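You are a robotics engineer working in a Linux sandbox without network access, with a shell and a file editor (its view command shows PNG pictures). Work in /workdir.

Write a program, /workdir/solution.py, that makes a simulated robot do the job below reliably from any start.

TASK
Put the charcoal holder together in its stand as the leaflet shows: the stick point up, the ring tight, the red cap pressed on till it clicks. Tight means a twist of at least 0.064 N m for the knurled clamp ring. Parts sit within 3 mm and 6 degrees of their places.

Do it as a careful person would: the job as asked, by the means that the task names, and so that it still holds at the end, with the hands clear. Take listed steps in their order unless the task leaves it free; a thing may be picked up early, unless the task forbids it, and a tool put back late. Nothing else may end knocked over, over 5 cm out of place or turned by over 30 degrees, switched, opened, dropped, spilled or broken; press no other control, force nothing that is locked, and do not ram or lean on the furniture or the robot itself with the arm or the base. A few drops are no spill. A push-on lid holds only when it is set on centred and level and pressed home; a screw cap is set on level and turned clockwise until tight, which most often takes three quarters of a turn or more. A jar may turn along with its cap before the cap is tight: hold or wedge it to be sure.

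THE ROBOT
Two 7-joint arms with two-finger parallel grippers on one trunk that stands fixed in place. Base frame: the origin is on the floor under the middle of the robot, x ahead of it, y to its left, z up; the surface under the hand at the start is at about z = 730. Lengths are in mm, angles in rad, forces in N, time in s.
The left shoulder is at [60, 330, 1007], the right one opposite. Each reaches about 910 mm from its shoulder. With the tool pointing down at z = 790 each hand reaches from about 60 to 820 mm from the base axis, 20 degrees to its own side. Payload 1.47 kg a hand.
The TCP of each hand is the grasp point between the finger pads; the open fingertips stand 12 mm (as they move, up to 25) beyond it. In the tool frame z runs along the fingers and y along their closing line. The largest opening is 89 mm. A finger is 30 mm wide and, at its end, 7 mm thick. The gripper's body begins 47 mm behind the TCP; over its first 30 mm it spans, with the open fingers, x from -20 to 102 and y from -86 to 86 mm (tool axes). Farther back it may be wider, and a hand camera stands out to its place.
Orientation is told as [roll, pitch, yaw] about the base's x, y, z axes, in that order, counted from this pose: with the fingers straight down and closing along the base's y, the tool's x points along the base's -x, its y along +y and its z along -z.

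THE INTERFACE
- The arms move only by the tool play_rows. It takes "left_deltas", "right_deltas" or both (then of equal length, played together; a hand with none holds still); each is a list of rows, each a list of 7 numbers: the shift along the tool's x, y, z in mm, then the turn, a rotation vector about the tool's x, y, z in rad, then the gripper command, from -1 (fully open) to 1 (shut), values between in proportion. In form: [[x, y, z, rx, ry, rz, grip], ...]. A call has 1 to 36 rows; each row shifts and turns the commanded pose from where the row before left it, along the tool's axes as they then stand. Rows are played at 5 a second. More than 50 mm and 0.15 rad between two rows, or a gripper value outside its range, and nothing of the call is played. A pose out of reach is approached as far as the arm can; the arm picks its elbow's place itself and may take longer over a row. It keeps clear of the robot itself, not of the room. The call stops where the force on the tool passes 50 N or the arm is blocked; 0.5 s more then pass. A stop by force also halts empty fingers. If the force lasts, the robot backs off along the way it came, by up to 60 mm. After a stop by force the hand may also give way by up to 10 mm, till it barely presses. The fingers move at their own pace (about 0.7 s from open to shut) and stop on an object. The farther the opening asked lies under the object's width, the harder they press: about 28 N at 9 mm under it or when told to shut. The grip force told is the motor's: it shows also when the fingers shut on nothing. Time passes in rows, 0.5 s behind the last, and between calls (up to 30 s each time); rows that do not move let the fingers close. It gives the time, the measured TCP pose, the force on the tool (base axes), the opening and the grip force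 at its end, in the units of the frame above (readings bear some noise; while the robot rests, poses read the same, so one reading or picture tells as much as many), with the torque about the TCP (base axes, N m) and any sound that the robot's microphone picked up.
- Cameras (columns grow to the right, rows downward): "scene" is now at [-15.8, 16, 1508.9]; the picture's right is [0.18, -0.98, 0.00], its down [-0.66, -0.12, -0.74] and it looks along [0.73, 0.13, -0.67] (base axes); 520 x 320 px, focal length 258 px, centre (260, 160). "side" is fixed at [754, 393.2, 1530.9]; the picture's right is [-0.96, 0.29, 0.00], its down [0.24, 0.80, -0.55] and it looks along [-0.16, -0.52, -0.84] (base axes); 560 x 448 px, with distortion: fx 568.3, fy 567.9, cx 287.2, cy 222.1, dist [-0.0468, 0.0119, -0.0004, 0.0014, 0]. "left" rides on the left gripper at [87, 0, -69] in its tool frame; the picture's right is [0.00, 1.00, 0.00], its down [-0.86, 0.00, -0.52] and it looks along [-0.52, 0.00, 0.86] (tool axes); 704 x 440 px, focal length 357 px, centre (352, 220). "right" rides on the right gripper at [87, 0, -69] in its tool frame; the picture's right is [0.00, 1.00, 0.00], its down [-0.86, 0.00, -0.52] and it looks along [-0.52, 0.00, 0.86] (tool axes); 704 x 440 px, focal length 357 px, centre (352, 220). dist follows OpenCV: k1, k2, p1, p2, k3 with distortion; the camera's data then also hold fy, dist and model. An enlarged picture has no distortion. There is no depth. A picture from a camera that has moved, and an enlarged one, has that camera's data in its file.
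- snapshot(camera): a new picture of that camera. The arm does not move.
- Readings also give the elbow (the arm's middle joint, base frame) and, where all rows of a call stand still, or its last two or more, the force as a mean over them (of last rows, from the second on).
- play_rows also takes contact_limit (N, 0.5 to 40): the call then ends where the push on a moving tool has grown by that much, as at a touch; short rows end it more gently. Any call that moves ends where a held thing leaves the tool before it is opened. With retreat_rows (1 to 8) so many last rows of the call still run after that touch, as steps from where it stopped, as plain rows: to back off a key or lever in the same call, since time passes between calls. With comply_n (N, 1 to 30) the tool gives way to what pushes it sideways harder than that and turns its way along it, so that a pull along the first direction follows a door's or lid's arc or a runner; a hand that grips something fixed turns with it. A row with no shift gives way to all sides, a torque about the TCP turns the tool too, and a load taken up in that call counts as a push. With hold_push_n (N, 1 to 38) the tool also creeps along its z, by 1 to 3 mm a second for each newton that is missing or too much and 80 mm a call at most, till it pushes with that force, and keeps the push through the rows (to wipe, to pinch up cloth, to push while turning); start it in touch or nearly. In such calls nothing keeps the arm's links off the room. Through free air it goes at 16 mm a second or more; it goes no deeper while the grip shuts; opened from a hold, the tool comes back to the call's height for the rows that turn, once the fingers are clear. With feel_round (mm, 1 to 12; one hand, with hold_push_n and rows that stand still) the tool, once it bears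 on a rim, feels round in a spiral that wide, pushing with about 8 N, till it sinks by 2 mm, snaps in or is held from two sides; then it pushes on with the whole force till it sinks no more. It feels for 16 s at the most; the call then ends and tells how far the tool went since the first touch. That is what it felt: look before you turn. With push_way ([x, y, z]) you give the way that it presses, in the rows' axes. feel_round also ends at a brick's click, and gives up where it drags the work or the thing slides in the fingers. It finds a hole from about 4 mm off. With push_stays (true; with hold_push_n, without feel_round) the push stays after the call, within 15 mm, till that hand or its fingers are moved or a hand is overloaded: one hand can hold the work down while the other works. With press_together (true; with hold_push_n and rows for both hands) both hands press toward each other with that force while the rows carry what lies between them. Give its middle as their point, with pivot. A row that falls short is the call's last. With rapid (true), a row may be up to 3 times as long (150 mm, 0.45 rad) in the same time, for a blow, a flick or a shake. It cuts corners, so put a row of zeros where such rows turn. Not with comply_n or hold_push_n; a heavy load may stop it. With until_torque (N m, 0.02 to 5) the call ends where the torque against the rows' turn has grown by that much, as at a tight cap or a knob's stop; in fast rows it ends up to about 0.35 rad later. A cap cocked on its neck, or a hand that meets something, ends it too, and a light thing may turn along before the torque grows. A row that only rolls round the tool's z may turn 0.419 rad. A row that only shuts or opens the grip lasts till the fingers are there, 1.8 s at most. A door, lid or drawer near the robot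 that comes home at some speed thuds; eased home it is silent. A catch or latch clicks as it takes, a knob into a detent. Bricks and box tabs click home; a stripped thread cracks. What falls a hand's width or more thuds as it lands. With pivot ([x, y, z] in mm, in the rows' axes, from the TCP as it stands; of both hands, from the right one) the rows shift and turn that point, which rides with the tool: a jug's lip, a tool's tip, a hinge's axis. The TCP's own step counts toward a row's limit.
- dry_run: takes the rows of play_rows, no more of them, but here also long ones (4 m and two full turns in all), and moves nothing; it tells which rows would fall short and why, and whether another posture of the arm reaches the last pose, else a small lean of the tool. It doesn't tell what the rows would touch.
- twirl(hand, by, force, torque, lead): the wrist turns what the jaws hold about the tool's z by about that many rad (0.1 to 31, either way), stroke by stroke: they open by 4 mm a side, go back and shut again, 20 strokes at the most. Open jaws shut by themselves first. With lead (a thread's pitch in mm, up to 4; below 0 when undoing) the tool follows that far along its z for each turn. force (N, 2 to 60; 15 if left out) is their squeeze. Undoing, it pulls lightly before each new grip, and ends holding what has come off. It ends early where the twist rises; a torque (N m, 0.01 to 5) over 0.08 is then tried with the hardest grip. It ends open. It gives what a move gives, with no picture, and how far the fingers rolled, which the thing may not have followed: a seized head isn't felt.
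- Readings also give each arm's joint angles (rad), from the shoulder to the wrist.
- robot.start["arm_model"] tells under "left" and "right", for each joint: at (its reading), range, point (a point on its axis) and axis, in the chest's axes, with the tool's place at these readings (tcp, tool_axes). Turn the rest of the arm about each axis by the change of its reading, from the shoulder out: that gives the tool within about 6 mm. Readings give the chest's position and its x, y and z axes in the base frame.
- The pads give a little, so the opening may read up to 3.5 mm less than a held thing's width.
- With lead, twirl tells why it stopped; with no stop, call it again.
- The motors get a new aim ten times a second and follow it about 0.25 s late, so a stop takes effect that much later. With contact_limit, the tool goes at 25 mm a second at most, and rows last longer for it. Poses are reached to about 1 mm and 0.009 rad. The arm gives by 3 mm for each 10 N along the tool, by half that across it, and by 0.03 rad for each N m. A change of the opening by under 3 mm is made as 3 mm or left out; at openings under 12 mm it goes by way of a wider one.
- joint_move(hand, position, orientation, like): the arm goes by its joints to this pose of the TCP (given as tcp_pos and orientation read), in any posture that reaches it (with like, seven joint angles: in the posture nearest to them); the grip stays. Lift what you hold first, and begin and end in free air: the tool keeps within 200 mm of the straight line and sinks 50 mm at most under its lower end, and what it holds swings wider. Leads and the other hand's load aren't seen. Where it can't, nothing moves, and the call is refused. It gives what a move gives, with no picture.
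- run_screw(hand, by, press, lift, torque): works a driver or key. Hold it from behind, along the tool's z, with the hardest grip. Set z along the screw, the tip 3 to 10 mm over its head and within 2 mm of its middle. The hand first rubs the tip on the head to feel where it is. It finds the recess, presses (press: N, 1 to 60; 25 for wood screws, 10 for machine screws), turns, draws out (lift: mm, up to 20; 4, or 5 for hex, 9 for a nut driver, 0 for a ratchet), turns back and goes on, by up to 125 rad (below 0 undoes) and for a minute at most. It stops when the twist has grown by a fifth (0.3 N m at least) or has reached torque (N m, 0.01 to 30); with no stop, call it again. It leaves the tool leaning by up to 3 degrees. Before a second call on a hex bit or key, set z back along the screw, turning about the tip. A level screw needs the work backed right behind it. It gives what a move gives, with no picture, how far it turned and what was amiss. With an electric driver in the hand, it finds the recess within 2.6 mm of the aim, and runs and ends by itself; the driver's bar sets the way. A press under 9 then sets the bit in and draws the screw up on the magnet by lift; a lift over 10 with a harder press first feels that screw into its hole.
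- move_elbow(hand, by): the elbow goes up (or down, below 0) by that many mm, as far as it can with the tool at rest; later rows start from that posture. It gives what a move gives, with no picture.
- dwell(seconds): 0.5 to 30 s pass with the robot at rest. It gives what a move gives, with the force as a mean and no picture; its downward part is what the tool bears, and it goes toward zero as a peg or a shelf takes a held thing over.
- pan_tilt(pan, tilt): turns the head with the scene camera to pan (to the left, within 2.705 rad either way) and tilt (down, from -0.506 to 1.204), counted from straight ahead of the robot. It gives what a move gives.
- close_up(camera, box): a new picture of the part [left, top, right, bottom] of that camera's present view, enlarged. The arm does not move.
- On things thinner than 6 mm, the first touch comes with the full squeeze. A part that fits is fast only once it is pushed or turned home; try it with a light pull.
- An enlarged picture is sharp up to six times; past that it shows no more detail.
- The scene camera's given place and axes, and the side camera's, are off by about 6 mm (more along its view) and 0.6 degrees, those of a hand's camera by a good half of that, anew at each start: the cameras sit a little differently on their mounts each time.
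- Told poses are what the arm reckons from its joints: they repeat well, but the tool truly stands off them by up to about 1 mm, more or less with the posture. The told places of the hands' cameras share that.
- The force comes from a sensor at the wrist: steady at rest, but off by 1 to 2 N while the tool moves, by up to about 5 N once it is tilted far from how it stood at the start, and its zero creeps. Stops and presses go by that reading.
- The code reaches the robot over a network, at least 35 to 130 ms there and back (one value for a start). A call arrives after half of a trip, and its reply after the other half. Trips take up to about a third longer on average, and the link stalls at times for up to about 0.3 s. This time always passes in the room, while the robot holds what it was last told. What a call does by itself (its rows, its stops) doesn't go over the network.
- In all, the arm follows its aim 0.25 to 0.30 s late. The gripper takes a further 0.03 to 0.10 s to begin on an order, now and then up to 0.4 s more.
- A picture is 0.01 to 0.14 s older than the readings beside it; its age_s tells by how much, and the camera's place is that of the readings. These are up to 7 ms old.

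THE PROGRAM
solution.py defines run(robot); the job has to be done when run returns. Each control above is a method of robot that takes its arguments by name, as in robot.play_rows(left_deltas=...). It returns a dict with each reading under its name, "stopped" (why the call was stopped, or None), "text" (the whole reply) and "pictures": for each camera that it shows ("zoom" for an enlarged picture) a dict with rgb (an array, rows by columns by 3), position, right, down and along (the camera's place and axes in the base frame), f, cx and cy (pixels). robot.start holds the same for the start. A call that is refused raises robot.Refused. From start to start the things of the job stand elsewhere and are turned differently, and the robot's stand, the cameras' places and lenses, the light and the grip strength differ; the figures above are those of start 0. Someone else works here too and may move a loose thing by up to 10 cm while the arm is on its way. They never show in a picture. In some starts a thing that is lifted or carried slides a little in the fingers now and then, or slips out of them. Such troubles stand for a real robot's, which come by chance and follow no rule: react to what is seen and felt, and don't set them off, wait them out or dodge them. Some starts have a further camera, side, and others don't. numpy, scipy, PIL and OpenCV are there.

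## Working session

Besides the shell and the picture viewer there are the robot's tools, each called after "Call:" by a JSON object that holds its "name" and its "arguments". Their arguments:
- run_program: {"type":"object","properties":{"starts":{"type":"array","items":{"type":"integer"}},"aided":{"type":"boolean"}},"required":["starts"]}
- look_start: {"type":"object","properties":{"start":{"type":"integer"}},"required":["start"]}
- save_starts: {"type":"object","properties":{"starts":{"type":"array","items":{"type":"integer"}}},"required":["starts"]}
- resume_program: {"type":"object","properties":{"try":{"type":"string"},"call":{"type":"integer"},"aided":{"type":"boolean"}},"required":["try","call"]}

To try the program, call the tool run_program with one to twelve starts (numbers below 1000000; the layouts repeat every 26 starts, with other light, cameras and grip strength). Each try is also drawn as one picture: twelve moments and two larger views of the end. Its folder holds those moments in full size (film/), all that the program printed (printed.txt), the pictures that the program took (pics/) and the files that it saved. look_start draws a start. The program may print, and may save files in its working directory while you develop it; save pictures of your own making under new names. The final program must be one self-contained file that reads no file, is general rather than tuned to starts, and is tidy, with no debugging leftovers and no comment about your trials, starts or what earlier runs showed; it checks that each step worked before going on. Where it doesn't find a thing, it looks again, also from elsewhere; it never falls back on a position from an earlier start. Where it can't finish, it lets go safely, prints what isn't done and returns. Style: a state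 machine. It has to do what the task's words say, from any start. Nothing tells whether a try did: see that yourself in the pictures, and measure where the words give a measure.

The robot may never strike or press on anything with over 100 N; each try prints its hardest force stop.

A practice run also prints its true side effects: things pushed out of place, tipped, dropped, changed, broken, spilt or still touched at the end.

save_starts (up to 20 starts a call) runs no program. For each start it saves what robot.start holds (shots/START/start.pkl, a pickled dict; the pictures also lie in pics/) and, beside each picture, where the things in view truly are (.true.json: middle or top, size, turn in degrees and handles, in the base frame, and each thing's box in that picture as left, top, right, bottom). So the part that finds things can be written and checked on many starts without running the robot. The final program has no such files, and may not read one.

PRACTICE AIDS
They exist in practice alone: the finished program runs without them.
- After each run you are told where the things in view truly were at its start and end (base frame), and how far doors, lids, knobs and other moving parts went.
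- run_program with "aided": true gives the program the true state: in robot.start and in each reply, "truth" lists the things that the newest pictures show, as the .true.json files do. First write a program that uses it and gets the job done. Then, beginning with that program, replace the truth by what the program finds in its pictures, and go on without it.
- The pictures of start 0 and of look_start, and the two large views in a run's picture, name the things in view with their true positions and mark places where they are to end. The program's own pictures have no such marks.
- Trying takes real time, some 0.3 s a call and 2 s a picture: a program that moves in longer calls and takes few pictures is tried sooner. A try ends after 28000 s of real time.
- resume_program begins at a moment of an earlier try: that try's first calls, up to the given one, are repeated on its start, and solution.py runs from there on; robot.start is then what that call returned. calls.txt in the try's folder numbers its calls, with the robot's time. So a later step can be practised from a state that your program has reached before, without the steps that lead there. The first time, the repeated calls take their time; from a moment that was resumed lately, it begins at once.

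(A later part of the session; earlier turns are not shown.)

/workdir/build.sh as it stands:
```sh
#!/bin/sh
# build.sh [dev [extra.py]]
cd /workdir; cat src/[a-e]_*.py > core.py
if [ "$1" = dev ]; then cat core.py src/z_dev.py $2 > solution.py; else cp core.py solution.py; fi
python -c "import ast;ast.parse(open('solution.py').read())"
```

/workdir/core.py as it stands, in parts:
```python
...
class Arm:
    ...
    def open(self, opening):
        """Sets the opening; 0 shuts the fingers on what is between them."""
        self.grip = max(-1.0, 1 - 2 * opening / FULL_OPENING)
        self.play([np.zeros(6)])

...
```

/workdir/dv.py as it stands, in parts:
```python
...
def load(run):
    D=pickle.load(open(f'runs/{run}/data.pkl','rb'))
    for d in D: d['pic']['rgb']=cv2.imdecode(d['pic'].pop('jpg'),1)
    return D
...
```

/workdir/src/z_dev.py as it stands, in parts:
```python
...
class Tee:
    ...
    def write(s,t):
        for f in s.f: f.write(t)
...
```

```bash
cd /workdir && cat src/e_job.py src/z_dev.py; cat t11.py
```

```text
# --------------------------------------------------------------------------- the state machine

class State(enum.Enum):
    PREPARE = enum.auto()    # measure where the hand cameras sit
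    SURVEY = enum.auto()     # find the things from high up
    APPROACH = enum.auto()   # come down over the next part, looking at it on the way
    GRASP = enum.auto()      # take it and lift it
    CARRY = enum.auto()      # bring it before the holder
    AIM = enum.auto()        # measure it in the fingers, and the place that it goes to
    INSERT = enum.auto()     # feel it into place and let go
    CHECK = enum.auto()      # see that it sits as it should
    TIGHTEN = enum.auto()    # screw the ring tight
    PRESS = enum.auto()      # press the cap till it clicks
    CLEAR = enum.auto()      # put down what is held, and take the hands away
    END = enum.auto()


LOOKOUTS = [(580, 0), (660, 140), (660, -140), (440, 0), (540, 330), (540, -330)]
PROBES = [(0, 0), (1.3, 0), (-1.3, 0), (0, 1.3), (0, -1.3), (2.6, 0), (-2.6, 0)]
MOST_VISITS = 12
FITS = 0.45
TIGHT_TORQUE = 0.1


class Job:
    """Each state is the method of its name, which gives the next state."""

    def __init__(self, robot):
        self.link = Link(robot)
        self.arms = [Arm(self.link, side) for side in ("left", "right")]
        self.scene = Scene()
        self.grasp_plan = self.taken_at = self.goal = self.trouble = None
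        self.failed_looks = 0
        self.tight = self.clicked = False

    def run(self):
        state, visits = State.PREPARE, Counter()
        while state is not State.END:
            visits[state, self.part] += 1
            if visits[state, self.part] > MOST_VISITS:
                state = self.give_up(f"'{state.name.lower()}' keeps failing for the {self.part}")
            try:
                state = getattr(self, state.name.lower())()
            except self.link.robot.Refused as refusal:
                state = State.END if state is State.CLEAR else self.give_up(f"refused: {refusal}")
        self.report()

    def report(self):
        missing = [f"the {name} is not in place" for name in PARTS if name not in self.scene.built]
        missing += ["the ring is not tight"] * (not self.tight)
        missing += ["the cap has not clicked"] * (not self.clicked)
        if missing or self.trouble:
            print(f"Not done: {'; '.join(missing) or 'the last check'} ({self.trouble}).")
        else:
            print("Done: the holder is put together, the ring tight, the cap clicked on.")

    # ---- helpers

    @property
    def part(self):
        """The next part to put in; the cap once all are in."""
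        return next((name for name in PARTS if name not in self.scene.built), "cap")

    def give_up(self, trouble):
        self.trouble = trouble
        return State.CLEAR

    def again(self, trouble, state=State.SURVEY):
        print(f"{self.part}: {trouble}")
        return state

    def safe_height(self):
        """A height of the TCP at which an empty hand is clear of all things."""
        return self.scene.top() + 80 if self.scene.bodies else self.arm.pose.p[2]

    def go(self, arm, pose):
        """Takes an empty hand over the things to the pose, and the other one out of its way."""
        self.arm.rise(self.safe_height())
        if arm is not self.arm:
            self.arm.travel(self.arm.home)
            self.arm = arm
        return arm.travel(pose)

    def holds(self):
        return abs(self.arm.opening - 2 * SHAPES[self.part].radius) < 4.5 and self.arm.grip == 1

    def lost(self):
        self.taken_at = None
        self.scene.bodies.pop(self.part, None)
        self.arm.open(2 * SHAPES[self.part].radius + 12)
        self.arm.rise(self.safe_height())
        self.arm.rest(4)
        return self.again("it has left the fingers")

    def find_loose(self, view, name):
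        """The part as it stands or lies in the wide view; the next one is confirmed enlarged."""
        for lying in (False, True):
            guesses = self.scene.hunt(view, name, lying)
            if guesses and name != self.part:
                return guesses[0]
            for _ in range(2):
                if not guesses:
                    break
                close = self.arm.zoom(guesses[0].skin, 12)
                here = [np.linalg.norm(guess.middle - guesses[0].middle) < 12 for guess in guesses]
                fits = [self.scene.refit([close], name, guess, 4)
                        for guess in itertools.compress(guesses, here)]
                body, quality = max(fits, key=lambda fit: fit[1])
                if quality > FITS:
                    return body
                guesses = [guess for guess, near in zip(guesses, here) if not near]
        return None

    def find_holder(self, view):
        """Finds the stand in a wide view, and with it the parts that are in it."""
        stand = find_stand(view)
        if stand and self.scene.built:
            self.scene.move_holder(Pose(stand.pose.p - self.scene.bodies["stand"].pose.p))
        elif stand:
            self.scene.bodies["stand"] = stand
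        return stand is not None

    def sight_holder(self, name):
        """Measures where that piece of the holder is now; tells whether it was seen."""
        guess = self.scene.bodies[name]
        close = self.arm.zoom(guess.skin[guess.skin[:, 2] > guess.skin[:, 2].max() - 12], 10)
        hiding = [body for body in self.scene.holder() if body is not guess]
        spin = 0.3 if guess.shape.hexagonal else 0
        turns = HEX_TURNS if guess.shape.hexagonal else [0 * UP]
        body, quality = locate([close], guess, (6, 6, 0), (3, 3, 0.5, 0, 0, spin), hiding,
                               turns=turns)
        if quality > FITS:
            self.scene.move_holder(Pose(body.pose.p - guess.pose.p))
            self.scene.bodies[name] = body
        return quality > FITS

    def sight_held(self):
        """The held part's pose, or None if it is not seen between the fingers."""
        tool = self.arm.pose
        guess = Body(SHAPES[self.part], tool @ self.grasp_plan.hold)
        close = self.arm.zoom(np.vstack([guess.skin, guess.skin - 12 * UP]), 6)
        axes = frame(guess.pose.axis, tool.axis)
        spin = 0.05 if guess.shape.hexagonal else 0
        steady = locate([close], guess, (1.5, 1, 0), (1, 1, 1, 0.003, 0.02, spin), axes=axes)
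        slid = locate([close], guess, (7, 1, 22), (3, 1, 4, 0.003, 0.05, spin), axes=axes, step=0.7,
                      turns=[a * axes[:, 1] for a in (0, -0.1, 0.1, -0.2, 0.2)])
        slid = locate([close], slid[0], (1, 0, 1), (3, 1, 4, 0.003, 0.05, spin), axes=axes)
        body, quality = slid if slid[1] > steady[1] + 0.08 else steady
        return body.pose if quality > FITS else None

    def over_holder(self, top):
        """The arm, and the steepest attitude, with which a hand can work over the holder."""
        for tilt, arm in itertools.product((0, 0.15, 0.3, 0.45, 0.6), self.arms):
            axes = attitude(arm.azimuth(top), tilt)
            if arm.chain.solve(Pose(top + 60 * UP, axes)) is not None:
                return arm, axes, tilt
        return None, None, None

    # ---- states

    def prepare(self):
        for arm in self.arms:
            arm.open(FULL_OPENING)
            for shift in ((0, 0, 0), (-100, 0, 0), (-60, 120 * arm.chain.sign, -40)):
                mount = arm.travel(arm.home.shifted(shift)) and measure_mount(arm.snapshot())
                if mount:
                    arm.mount = mount
                    break
            else:
                return self.give_up(f"the {arm.side} camera does not show its fingers")
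        return State.SURVEY

    def survey(self):
        scene = self.scene
        if self.failed_looks >= len(LOOKOUTS):
            return self.give_up(f"the {self.part}, the stand or the board is nowhere to be seen")
        x, y = LOOKOUTS[self.failed_looks]
        self.failed_looks += 1
        arm = self.arm if y == 0 else self.arms[y < 0]
        if not self.go(arm, Pose((x, y, 1010), attitude(0, 0.55))):
            return State.SURVEY
        arm.open(FULL_OPENING)
        view = arm.look()
        board = find_board(view)
        if board:
            scene.bodies["board"] = board
        if scene.free_to is None or x >= LOOKOUTS[0][0]:
            scene.free_to = free_depth(view) or scene.free_to
        self.find_holder(view)
        if not {"stand", "board"} <= scene.bodies.keys():
            return self.again("the stand or the board is not in sight")
        loose = [name for name in PARTS if name not in scene.built]
        if not loose:
            return State.CHECK
        known = {name: scene.bodies.pop(name, None) for name in loose}
        for name in loose:
            body = self.find_loose(view, name)
            if not body and name != self.part and known[name]:
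                body = None if view.shows(known[name].skin).all() else known[name]
            if body:
                scene.bodies[name] = body
        if self.part not in scene.bodies:
            return self.again("not in sight", State.CHECK if self.grasp_plan else State.SURVEY)
        self.failed_looks = 0
        return State.APPROACH

    def approach(self):
        scene, name = self.scene, self.part
        if name not in scene.bodies:
            return State.SURVEY
        self.grasp_plan = plan = plan_grasp(scene, name, self.arms)
        if plan is None:
            return self.give_up(f"no hand can get at the {name} as it lies")
        body = scene.bodies[name]
        tool = body.pose @ plan.hold.inverse()
        if not self.go(plan.arm, tool.shifted((self.safe_height() - tool.p[2]) * UP)):
            return self.again("the way to it is barred")
        self.arm.open(plan.opening)
        for window in (7, 3):
            self.arm.rest()
            body, quality = scene.refit([self.arm.zoom(body.skin, window + 4)], name, body, window)
            if quality < FITS:
                return self.again("it is not where it was")
            scene.bodies[name] = body
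            tool = body.pose @ plan.hold.inverse()
            above = (body.skin[:, 2].max() + 10 - lowest_finger(tool, plan.opening)) * UP
            if not self.arm.settle(tool.shifted(above), plan.hold.p, contact_limit=6):
                return self.again("the hand met something")
        return State.GRASP

    def grasp(self):
        arm, plan, body = self.arm, self.grasp_plan, self.scene.bodies[self.part]
        tool = body.pose @ plan.hold.inverse()
        down = (tool.p[2] - arm.pose.p[2]) * UP
        if body.upright:
            arm.shift(down, 5, contact_limit=5)
        else:
            arm.shift(down + 4 * UP, 4, contact_limit=4)
            if not arm.shift(-6 * UP, 0.7, contact_limit=2):
                arm.shift(1.2 * UP)
        if arm.pose.p[2] > tool.p[2] + 4:
            return self.again("the fingers met something")
        self.taken_at = arm.pose
        arm.open(0)
        if not self.holds():
            return self.lost()
        closing = Pose((0, -plan.hold.p[1], 0))
        self.grasp_plan = plan._replace(hold=closing @ Pose(arm.pose.local(body.pose.p), plan.hold.R))
        arm.shift(20 * UP, 5)
        return State.CARRY

    def carry(self):
        scene, name, arm, hold = self.scene, self.part, self.arm, self.grasp_plan.hold
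        if not self.holds():
            return self.lost()
        _, place = best_placing(scene, name, arm, hold)
        if place is None:
            return self.give_up(f"the holder is out of reach with the {name}")
        held = Body(SHAPES[name], arm.pose @ hold)
        height = scene.top(name) + 20
        ahead = unit(place.axis * (1, 1, 0))
        before = place.shifted(-50 * ahead)
        if place.axis[2] > -0.4:
            before = before.shifted(65 * arm.chain.sign * np.cross(ahead, UP))
        swing = 0 if held.upright else 50
        foot = (before @ hold).p[2]
        free = arm.rise(arm.pose.p[2] + height + swing - held.skin[:, 2].min())
        free = free and arm.travel(before.shifted((height + swing - foot) * UP))
        free = free and arm.move(before.shifted((TABLE + PARTS[name].entry + 20 - foot) * UP), 10,
                                 contact_limit=5)
        arm.rest()
        if not self.holds():
            return self.lost()
        return State.AIM if free else self.again("stopped on the way", State.CARRY)

    def aim(self):
        scene, name, arm = self.scene, self.part, self.arm
        held = self.sight_held()
        if held:
            self.grasp_plan = self.grasp_plan._replace(hold=arm.pose.inverse() @ held)
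        else:
            print(f"{name}: not made out in the fingers, going by feel")
            held = arm.pose @ self.grasp_plan.hold
        if not self.sight_holder(PARTS[name].base):
            arm.rise(1010)
            self.find_holder(arm.look())
            return self.again("the holder is not where it was", State.CARRY)
        seat = scene.seated(name).pose
        axes = frame(UP, held.R @ X)
        if SHAPES[name].hexagonal:
            axes = turn(math.remainder(heading(seat.R @ X) - heading(axes @ X), SIXTH) * UP) @ axes
        self.goal = Pose(seat.p, axes)
        return State.INSERT

    def insert(self):
        name, arm, hold = self.part, self.arm, self.grasp_plan.hold
        part, home = PARTS[name], self.goal @ hold.inverse()
        lift = max(-3, TABLE + part.mouth + 3 - lowest_finger(home, arm.opening))
        hover = part.entry + 4 - part.seat
        ahead = frame(UP, home.axis)

        def over_seat():
            return arm.pose.world(hold.p)[2] - self.goal.p[2]

        arm.move(home.shifted(over_seat() * UP), 20)
        for probe in PROBES:
            arm.settle(home.shifted(ahead @ (*probe, 0) + hover * UP), hold.p, contact_limit=4)
            unloaded = arm.rest()
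            for _ in range(5):
                arm.shift((lift - over_seat()) * UP, 1.2, contact_limit=3)
                if not self.holds():
                    return self.lost()
                if over_seat() < max(lift, 0) + 3.5:
                    self.let_go()
                    return State.CHECK
                sideways = (arm.rest() - unloaded) * (1, 1, 0)
                print("  blocked", name, probe, round(over_seat() - hover + 4, 1), (sideways @ ahead).round(1), arm.reading("ft_force")[2] - unloaded[2])
                if np.linalg.norm(sideways) < 0.6:
                    break
                arm.shift(0.5 * unit(sideways) + UP)
            arm.shift(max(0, hover - over_seat()) * UP, 3)
        return self.again("it does not go in", State.CARRY)

    def let_go(self):
        self.arm.open(self.arm.opening + 18)
        self.taken_at = None
        self.arm.shift(15 * UP, 5)
        self.scene.bodies[self.part] = self.scene.seated(self.part)

    def check(self):
        scene, name = self.scene, self.part
        guess = scene.seated(name)
        top = guess.pose.world(guess.shape.height * UP)
        views = []
        for back in (0, 90):
            for arm in sorted(self.arms, key=lambda arm: arm is not self.arm):
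                axes = attitude(arm.azimuth(top), 0.6)
                pose = Pose(top + 75 * UP - back * unit(axes[:, 2] * (1, 1, 0)), axes)
                if arm.chain.solve(pose) is not None and self.go(arm, pose):
                    arm.open(60)
                    arm.rest()
                    views.append(arm.zoom(np.vstack([guess.skin, top + 15 * UP]), 6))
                    break
        hiding = [body for body in scene.holder() if body.shape is not guess.shape]
        turns = HEX_TURNS if guess.shape.hexagonal else [0 * UP]
        body, quality = locate(views, guess.shifted(8 * UP), (3, 3, 11), (2, 2, 3, 0.01, 0.01, 0.1),
                               hiding, turns=turns)
        proud = body.pose.p[2] - guess.pose.p[2]
        print("  check", name, round(proud, 1), round(quality, 2))
        if quality < FITS or proud < -3:
            scene.bodies.pop(name, None)
            return self.again("not seen in the holder")
        scene.bodies[name] = body
        self.failed_looks = 0
        if proud > 3:
            return self.again("it stands too high", State.APPROACH)
        if name not in scene.built:
            scene.built.append(name)
        if name == "ring":
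            return State.TIGHTEN
        if name == "cap":
            return State.CLEAR if self.clicked else State.PRESS
        return State.APPROACH

    def come_over(self, name, opening):
        """Brings a hand over that part of the holder and measures it; gives the hand's tilt."""
        body = self.scene.bodies[name]
        top = body.pose.world(body.shape.height * UP)
        arm, axes, tilt = self.over_holder(top)
        if arm is None or not self.go(arm, Pose(top + 60 * UP, axes)):
            return None
        arm.open(opening)
        arm.rest()
        return tilt if self.sight_holder(name) else None

    def tighten(self):
        tilt = self.come_over("ring", 44)
        if tilt is None:
            return self.give_up("ring not seen")
        arm, ring = self.arm, self.scene.bodies["ring"]
        tool = Pose(ring.pose.p + 30 * UP, arm.aim.R)
        arm.settle(tool.shifted(40 * UP), np.zeros(3))
        arm.settle(tool, np.zeros(3), contact_limit=5)
        for _ in range(3):
            reply = self.link.call("twirl", hand=arm.side, by=25.0, force=15, lead=1.0,
                                   torque=TIGHT_TORQUE)
            print("  twirl", reply["fingers rolled"], reply["stopped"])
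            if reply["stopped"]:
                break
        arm.aim = arm.pose
        arm.open(44)
        self.tight = "torque" in (reply["stopped"] or "")
        self.scene.bodies["ring"] = ring.shifted(-3 * UP)
        return State.APPROACH

    def press(self):
        tilt = self.come_over("cap", 44)
        if tilt is None:
            return self.give_up("cap not seen")
        arm, cap = self.arm, self.scene.bodies["cap"]
        arm.open(0)
        point = np.array([-14 if tilt else 0, 0, fingertip(0)])
        tool = Pose(cap.pose.world(cap.shape.height * UP) - arm.aim.R @ point, arm.aim.R)
        arm.settle(tool.shifted(5 * UP), point, contact_limit=5)
        unloaded = arm.rest()[2]
        heard = len(self.link.sounds)
        arm.shift(-10 * UP, 1, contact_limit=3)
        for _ in range(40):
            push = arm.reading("ft_force")[2] - unloaded
            if len(self.link.sounds) > heard or push > 46:
                break
            arm.play([np.append(-1.5 * UP @ arm.aim.R, (0, 0, 0))])
        print("  press", _, push, self.link.sounds, arm.reading("ft_force"))
        self.clicked = any("snap" in sound or "click" in sound for sound in self.link.sounds)
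        arm.play([np.append(5 * UP @ arm.aim.R, (0, 0, 0))] * 6)
        arm.aim = arm.pose
        return State.CHECK

    def clear(self):
        arm = self.arm
        if self.taken_at and self.holds():
            arm.rise(self.safe_height() + 60)
            arm.travel(self.taken_at.shifted((arm.pose.p[2] - self.taken_at.p[2]) * UP))
            arm.move(self.taken_at, 4, contact_limit=3)
            arm.open(self.grasp_plan.opening)
        self.go(arm, arm.home)
        return State.END


def run(robot):
    Job(robot).run()


# ======================= development harness (not part of the final program)
import sys, pickle, time, traceback, contextlib
np.set_printoptions(precision=1, suppress=True, linewidth=200)
DEV = dict(drop=None)
class Rec:
    def __init__(s, robot):
        s._r=robot; s.start=robot.start; s.Refused=robot.Refused; s.truth={}; s.log=open('log.txt','w'); s.n=0; s.last=dict(robot.start); s.note(robot.start); s.hook=None
    def note(s,r):
        for t in r.get('truth',[]) or []: s.truth[t['name'].split()[-1]]=t
    def __getattr__(s,name):
        f=getattr(s._r,name)
        def call(**k):
            if s.hook: k=s.hook(name,k) or k
            r=f(**k); s.n+=1; s.note(r); s.last.update(r)
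            h=k.get('hand') or k.get('camera') or ('left' if 'left_deltas' in k else 'right' if 'right_deltas' in k else None)
            o=f"{s.n} {name} "+' '.join(f"{a}={len(b) if 'deltas' in a else b}" for a,b in k.items() if a not in('like','position','orientation'))
            if h and h+'_tcp_pos' in r: o+=f" -> {r[h+'_tcp_pos']} F{r[h+'_ft_force']} T{r[h+'_wrist_torque']} w{r[h+'_width']}/{r[h+'_grip_force']} q{np.array(r[h+'_joint angles'])} t{r['time_s']}"
            if r.get('stopped') or r.get('heard'): o+=f" STOP {r.get('stopped')} HEARD {r.get('heard')}"
            if 'out of reach' in r.get('text',''): o+=' OUT-OF-REACH'
            print(o,file=s.log,flush=True); return r
        return call
class Tee:
    def __init__(s,*f): s.f=f
    def write(s,t):
        for f in s.f: f.write(t)
    def flush(s): pass
def run(robot):
    rec=Rec(robot); fits=[]; g=globals(); loc=g['locate']; t0=time.time()
    def logged(views,guess,window,doubt,hiding=(),*a,**k):
        b,q=loc(views,guess,window,doubt,hiding,*a,**k)
        if views and views[0].f>400:
            n=[m for m in SHAPES if SHAPES[m] is b.shape][0]; t=rec.truth.get(n)
            print(f"   FIT {n} q={q:.2f} moved={b.pose.p-guess.pose.p} mid={b.middle} tilt={math.degrees(math.acos(min(1,b.pose.axis[2]))):.1f}",
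                  f"err={b.middle-t['centre']} true_tilt={t['tilt']}" if t else '',file=rec.log)
            for v in views:
                im=v.rgb.copy()
                for x,y in v.project(v.outline(b,hiding,1.5).points): cv2.circle(im,(int(x*16),int(y*16)),16,(0,255,255),-1,cv2.LINE_AA,4)
                cv2.putText(im,f"{rec.n} {job.now} {n} {q:.2f}",(4,24),0,0.8,(255,255,0),2); fits.append(cv2.resize(im,None,fx=.5,fy=.5,interpolation=cv2.INTER_AREA))
        return b,q
    g['locate']=logged
    job=Job(rec); job.now=''
    for st in State:
        n=st.name.lower()
        if hasattr(job,n):
            def wrap(f=getattr(job,n),n=n):
                job.now=n; print('==',n,job.part,job.arm.side,round(time.time()-t0),file=rec.log); r=f()
                if n=='approach' and job.grasp_plan: p=job.grasp_plan; print('   PLAN',p.arm.side,p.opening,'tilt',round(math.acos(-p.place.axis[2]),2),file=rec.log)
                return r
            setattr(job,n,wrap)
    if 'setup' in g: g['setup'](job,rec)
    try:
        with contextlib.redirect_stdout(Tee(sys.stdout,rec.log)): job.run()
    except Exception: traceback.print_exc(file=sys.stdout)
    finally:
        g['locate']=loc; print('real',round(time.time()-t0),'calls',rec.n,'sim',rec.last['time_s'])
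        for k in range(0,len(fits),30):
            F=fits[k:k+30]; M=np.zeros((220*((len(F)+4)//5),352*5,3),np.uint8)
            for i,im in enumerate(F): M[i//5*220:i//5*220+im.shape[0],i%5*352:i%5*352+im.shape[1]]=im[:220,:352]
            cv2.imwrite(f'fits{k//30}.jpg',M[...,::-1])
import core as C, pickle, json, math, time, numpy as np
np.set_printoptions(precision=2,suppress=True,linewidth=170)
class R: pass
def setup(i):
    r=R(); r.start=pickle.load(open(f'shots/{i}/start.pkl','rb')); T=json.load(open(f'shots/{i}/pics/000_scene.true.json')); T=T['things'] if isinstance(T,dict) else T
    T={t['name'].split()[-1]:t for t in T}; S=C.Scene(); L=C.Link(r); arms=[C.Arm(L,s) for s in ('left','right')]
    for n in C.SHAPES:
        t=T[n]; S.bodies[n]=C.Body(C.SHAPES[n],C.Pose([*t['centre'][:2],t['foot_top_z'][0]],C.turn(math.radians(t['yaw']+90*(n=='board'))*C.UP)))
    S.free_to=min(832,T['leaflet']['centre'][0]-108)
    return S,arms
if __name__=='__main__':
  for i in range(13):
    S,arms=setup(i); o=[]; t=time.time()
    for n in C.PARTS:
        g=C.plan_grasp(S,n,arms)
        if g is None: o.append(n+' NONE')
        else:
            tool=S.bodies[n].pose@g.hold.inverse()
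            o.append(f"{n[:3]} {g.arm.side[0]} t{math.acos(-tool.axis[2]):.2f} o{g.opening:.0f} a{C.heading(tool.axis)-g.arm.azimuth(tool.p):+.1f}/{C.heading(g.place.axis)-g.arm.azimuth(g.place.p):+.1f}")
        S.bodies[n]=S.seated(n); S.built.append(n)
    print(i,*o,round(time.time()-t,1),sep=' | ')
```

```bash
cd /workdir && ./build.sh dev && python - <<'E'
import json
T=json.load(open('shots/0/pics/000_scene.true.json')); T=T['things'] if isinstance(T,dict) else T
for t in T: print(t)
E
sed -i "s/S.free_to=min(832,T\['leaflet'\]\['centre'\]\[0\]-108)/S.free_to=min(832,T['board']['centre'][0]+130)/" t11.py; time python t11.py
```

```text
{'name': 'iron holder stand', 'centre': [701.0, 61.0, 748.0], 'size': [92.0, 92.0, 36.0], 'yaw': -104.0, 'tilt': 0, 'foot_top_z': [730.0, 766.0], 'box': [270, 175, 293, 194]}
{'name': 'walnut holder barrel', 'centre': [730.0, -190.0, 782.0], 'size': [20.0, 23.0, 94.0], 'yaw': -90.0, 'tilt': 0, 'foot_top_z': [735.0, 829.0], 'box': [342, 169, 352, 187]}
{'name': 'brass collet', 'centre': [665.0, -95.0, 763.0], 'size': [16.0, 16.0, 31.0], 'yaw': -90.0, 'tilt': 0, 'foot_top_z': [748.0, 779.0]}
{'name': 'thick charcoal stick', 'centre': [730.0, -125.0, 777.0], 'size': [8.0, 8.0, 86.0], 'yaw': -90.0, 'tilt': 0, 'foot_top_z': [734.0, 820.0]}
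{'name': 'knurled clamp ring', 'centre': [665.0, -165.0, 764.0], 'size': [26.0, 26.0, 33.0], 'yaw': -90.0, 'tilt': 0, 'foot_top_z': [748.0, 781.0], 'box': [336, 190, 344, 199]}
{'name': 'red point cap', 'centre': [730.0, -65.0, 767.0], 'size': [22.0, 22.0, 38.0], 'yaw': -90.0, 'tilt': 0, 'foot_top_z': [748.0, 786.0], 'box': [310, 173, 317, 183]}
{'name': 'holder parts board', 'centre': [705.0, -130.0, 746.0], 'size': [190.0, 150.0, 32.0], 'yaw': -90.0, 'tilt': 0, 'foot_top_z': [730.0, 762.0], 'box': [304, 169, 356, 209]}
0 | bar r t0.55 o40 a-0.2/+0.3 | col r t0.55 o36 a+0.0/-0.1 | sti r t0.55 o28 a+0.0/-0.1 | rin l t0.55 o47 a-0.0/+0.2 | cap l t0.55 o42 a-0.0/-0.0 | 0.3
1 | bar r t0.55 o40 a-0.3/+0.5 | col l t0.55 o36 a-0.0/+0.1 | sti r t0.55 o28 a+0.0/+0.1 | rin l t0.55 o47 a+0.0/+0.0 | cap r t0.55 o42 a+0.0/-0.1 | 0.3
2 | bar r t0.55 o40 a-0.3/+0.4 | col r t0.55 o36 a+0.0/-0.1 | sti r t0.55 o28 a-0.0/+0.1 | rin l t0.55 o47 a+0.0/+0.1 | cap l t0.55 o42 a+0.0/-0.1 | 0.3Traceback (most recent call last):
  File "/workdir/t11.py", line 13, in <module>
    S,arms=setup(i); o=[]; t=time.time()
           ~~~~~^^^
  File "/workdir/t11.py", line 8, in setup
    t=T[n]; S.bodies[n]=C.Body(C.SHAPES[n],C.Pose([*t['centre'][:2],t['foot_top_z'][0]],C.turn(math.radians(t['yaw']+90*(n=='board'))*C.UP)))
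      ~^^^
KeyError: 'board'

real	0m1.250s
user	0m1.300s
sys	0m0.060s
```

```bash
cd /workdir && python - <<'E'
s=open('t11.py').read()
s=s.replace("T=json.load(open(f'shots/{i}/pics/000_scene.true.json')); T=T['things'] if isinstance(T,dict) else T","T=allT(i)")
s=s.replace("def setup(i):","""import glob
def allT(i):
    T=[]
    for k in (i,i+26,i+52):
        for f in glob.glob(f'shots/{k}/pics/*.true.json'):
            t=json.load(open(f)); T+=t['things'] if isinstance(t,dict) else t
    return T
def setup(i):""")
s=s.replace("S,arms=setup(i); o=[]","\n    try: S,arms=setup(i)\n    except KeyError as e: print(i,e); continue\n    o=[]")
open('t11.py','w').write(s)
E
python t11.py
```

```text
0 | bar r t0.55 o40 a-0.2/+0.3 | col r t0.55 o36 a+0.0/-0.1 | sti r t0.55 o28 a+0.0/-0.1 | rin l t0.55 o47 a-0.0/+0.2 | cap l t0.55 o42 a-0.0/-0.0 | 0.3
1 | bar r t0.55 o40 a-0.3/+0.5 | col l t0.55 o36 a-0.0/+0.1 | sti r t0.55 o28 a+0.0/+0.1 | rin l t0.55 o47 a+0.0/+0.0 | cap r t0.55 o42 a+0.0/-0.1 | 0.3
2 | bar r t0.55 o40 a-0.3/+0.4 | col r t0.55 o36 a+0.0/-0.1 | sti r t0.55 o28 a-0.0/+0.1 | rin l t0.55 o47 a+0.0/+0.1 | cap l t0.55 o42 a+0.0/-0.1 | 0.3
3 | bar r t0.55 o40 a-0.2/-0.1 | col r t0.55 o36 a+0.0/-0.1 | sti l t0.55 o28 a+0.0/-0.1 | rin l t0.55 o47 a-0.0/+0.1 | cap l t0.55 o42 a-0.0/-0.0 | 0.2
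4 | bar l t0.55 o40 a-0.5/-0.5 | col l t0.55 o36 a+0.0/+0.1 | sti l t0.55 o28 a+0.0/+0.1 | rin l t0.55 o47 a+0.0/-0.0 | cap r t0.55 o42 a+0.0/+0.2 | 0.4
5 | bar r t0.55 o40 a-0.4/+0.5 | col r t0.55 o36 a+0.0/-0.0 | sti l t0.55 o28 a-0.0/-0.1 | rin r t0.55 o47 a-0.0/-0.1 | cap l t0.55 o42 a-0.0/-0.0 | 0.3
6 | bar l t0.55 o40 a-0.3/-0.4 | col r t0.55 o36 a+0.0/-0.0 | sti l t0.55 o28 a+0.0/-0.0 | rin l t0.55 o47 a+0.0/-0.1 | cap l t0.55 o42 a+0.0/+0.0 | 0.2
7 | bar r t0.55 o40 a-0.2/+0.5 | col l t0.55 o36 a-0.0/+0.2 | sti r t0.55 o28 a+0.0/+0.1 | rin r t0.55 o47 a+0.0/+0.1 | cap l t0.55 o42 a+0.0/-0.1 | 0.3
8 | bar r t0.55 o40 a-0.1/-0.5 | col r t0.55 o36 a+0.0/+0.2 | sti r t0.55 o28 a+0.0/+0.1 | rin r t0.55 o47 a+0.0/+0.1 | cap r t0.55 o42 a-0.0/-0.2 | 0.3
9 | bar l t0.55 o40 a+0.5/-0.2 | col l t0.55 o36 a+0.0/+0.1 | sti l t0.55 o28 a+0.0/+0.1 | rin l t0.55 o47 a+0.0/-0.0 | cap l t0.55 o42 a+0.0/+0.1 | 1.0
10 | bar l t0.55 o40 a-0.5/+0.2 | col l t0.55 o36 a+0.0/+0.0 | sti l t0.55 o28 a+0.0/+0.0 | rin l t0.55 o47 a+0.0/-0.1 | cap l t0.55 o42 a+0.0/+0.1 | 0.5
11 | bar r t0.55 o40 a-0.2/+0.3 | col r t0.55 o36 a+0.0/-0.1 | sti r t0.55 o28 a+0.0/-0.1 | rin r t0.55 o47 a+0.0/-0.2 | cap l t0.55 o42 a+0.0/-0.0 | 0.3
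12 | bar r t0.55 o40 a-0.3/+0.3 | col l t0.55 o36 a+0.0/+0.0 | sti r t0.55 o28 a+0.0/+0.0 | rin r t0.55 o47 a+0.0/-0.0 | cap r t0.55 o42 a-0.0/+0.1 | 0.3
```

Call:
{"name": "run_program", "arguments": {"starts": [0,1], "aided": true}}

```text
start 0: the program ran to its end; ended at 452 s after 296 calls; force stops 0; side effects: none; picture: runs/019_start0/film.png
truly, at the start (base frame, mm): iron holder stand middle [701.0, 61.0, 748.0], turned -104.0 degrees; walnut holder barrel middle [730.0, -190.0, 782.0], turned -90.0 degrees; brass collet middle [665.0, -95.0, 763.0], turned -90.0 degrees; thick charcoal stick middle [730.0, -125.0, 777.0], turned -90.0 degrees; knurled clamp ring middle [665.0, -165.0, 764.0], turned -90.0 degrees; red point cap middle [730.0, -65.0, 767.0], turned -90.0 degrees; holder parts board middle [705.0, -130.0, 746.0], turned -90.0 degrees
truly, at the end (base frame, mm): iron holder stand middle [701.0, 61.0, 748.0], turned -106.0 degrees; walnut holder barrel middle [701.0, 61.0, 785.0], turned -46.0 degrees; brass collet middle [701.0, 61.0, 827.0], turned -68.0 degrees; thick charcoal stick middle [701.0, 61.0, 831.0], turned -70.0 degrees; knurled clamp ring middle [701.0, 61.0, 838.0], turned -76.0 degrees; red point cap middle [701.0, 61.0, 866.0], turned -73.0 degrees; holder parts board middle [705.0, -130.0, 746.0], turned -90.0 degrees
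  check barrel 0.6 0.81
  check collet -0.1 0.85
  check stick 1.4 0.61
  check ring 0.4 0.59
  twirl 18.675 None
  twirl 0.297 the twist at the wrist rose to the torque asked for
  check cap 0.5 0.75
  press 11 17.1 ['snap'] [-0.6 -0.2 17.1]
  check cap -1.7 0.78
Done: the holder is put together, the ring tight, the cap clicked on.
real 462 calls 296 sim 452.4

start 1: the program ran to its end; ended at 429 s after 272 calls; force stops 0; side effects: none; picture: runs/019_start1/film.png
truly, at the start (base frame, mm): iron holder stand middle [657.0, 104.0, 748.0], turned -88.0 degrees; walnut holder barrel middle [683.0, -132.0, 782.0], turned -88.0 degrees; brass collet middle [614.0, -40.0, 763.0], turned -88.0 degrees; thick charcoal stick middle [680.0, -67.0, 777.0], turned -88.0 degrees; knurled clamp ring middle [617.0, -110.0, 764.0], turned -88.0 degrees; red point cap middle [678.0, -7.0, 767.0], turned -88.0 degrees; holder parts board middle [655.0, -73.0, 746.0], turned -88.0 degrees
truly, at the end (base frame, mm): iron holder stand middle [657.0, 104.0, 748.0], turned -88.0 degrees; walnut holder barrel middle [657.0, 104.0, 785.0], turned -28.0 degrees; brass collet middle [657.0, 104.0, 827.0], turned -70.0 degrees; thick charcoal stick middle [657.0, 104.0, 831.0], turned -89.0 degrees; knurled clamp ring middle [657.0, 104.0, 838.0], turned -77.0 degrees; red point cap middle [657.0, 104.0, 866.0], turned -78.0 degrees
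  check barrel -0.5 0.67
  check collet -0.6 0.79
  check stick 0.4 0.68
  check ring 0.3 0.6
  twirl 18.675 None
  twirl 0.192 the twist at the wrist rose to the torque asked for
  check cap -0.3 0.76
  press 8 13.3 ['snap'] [-0.9  0.4 13. ]
  check cap -2.3 0.8
Done: the holder is put together, the ring tight, the cap clicked on.
real 449 calls 272 sim 429.1
```

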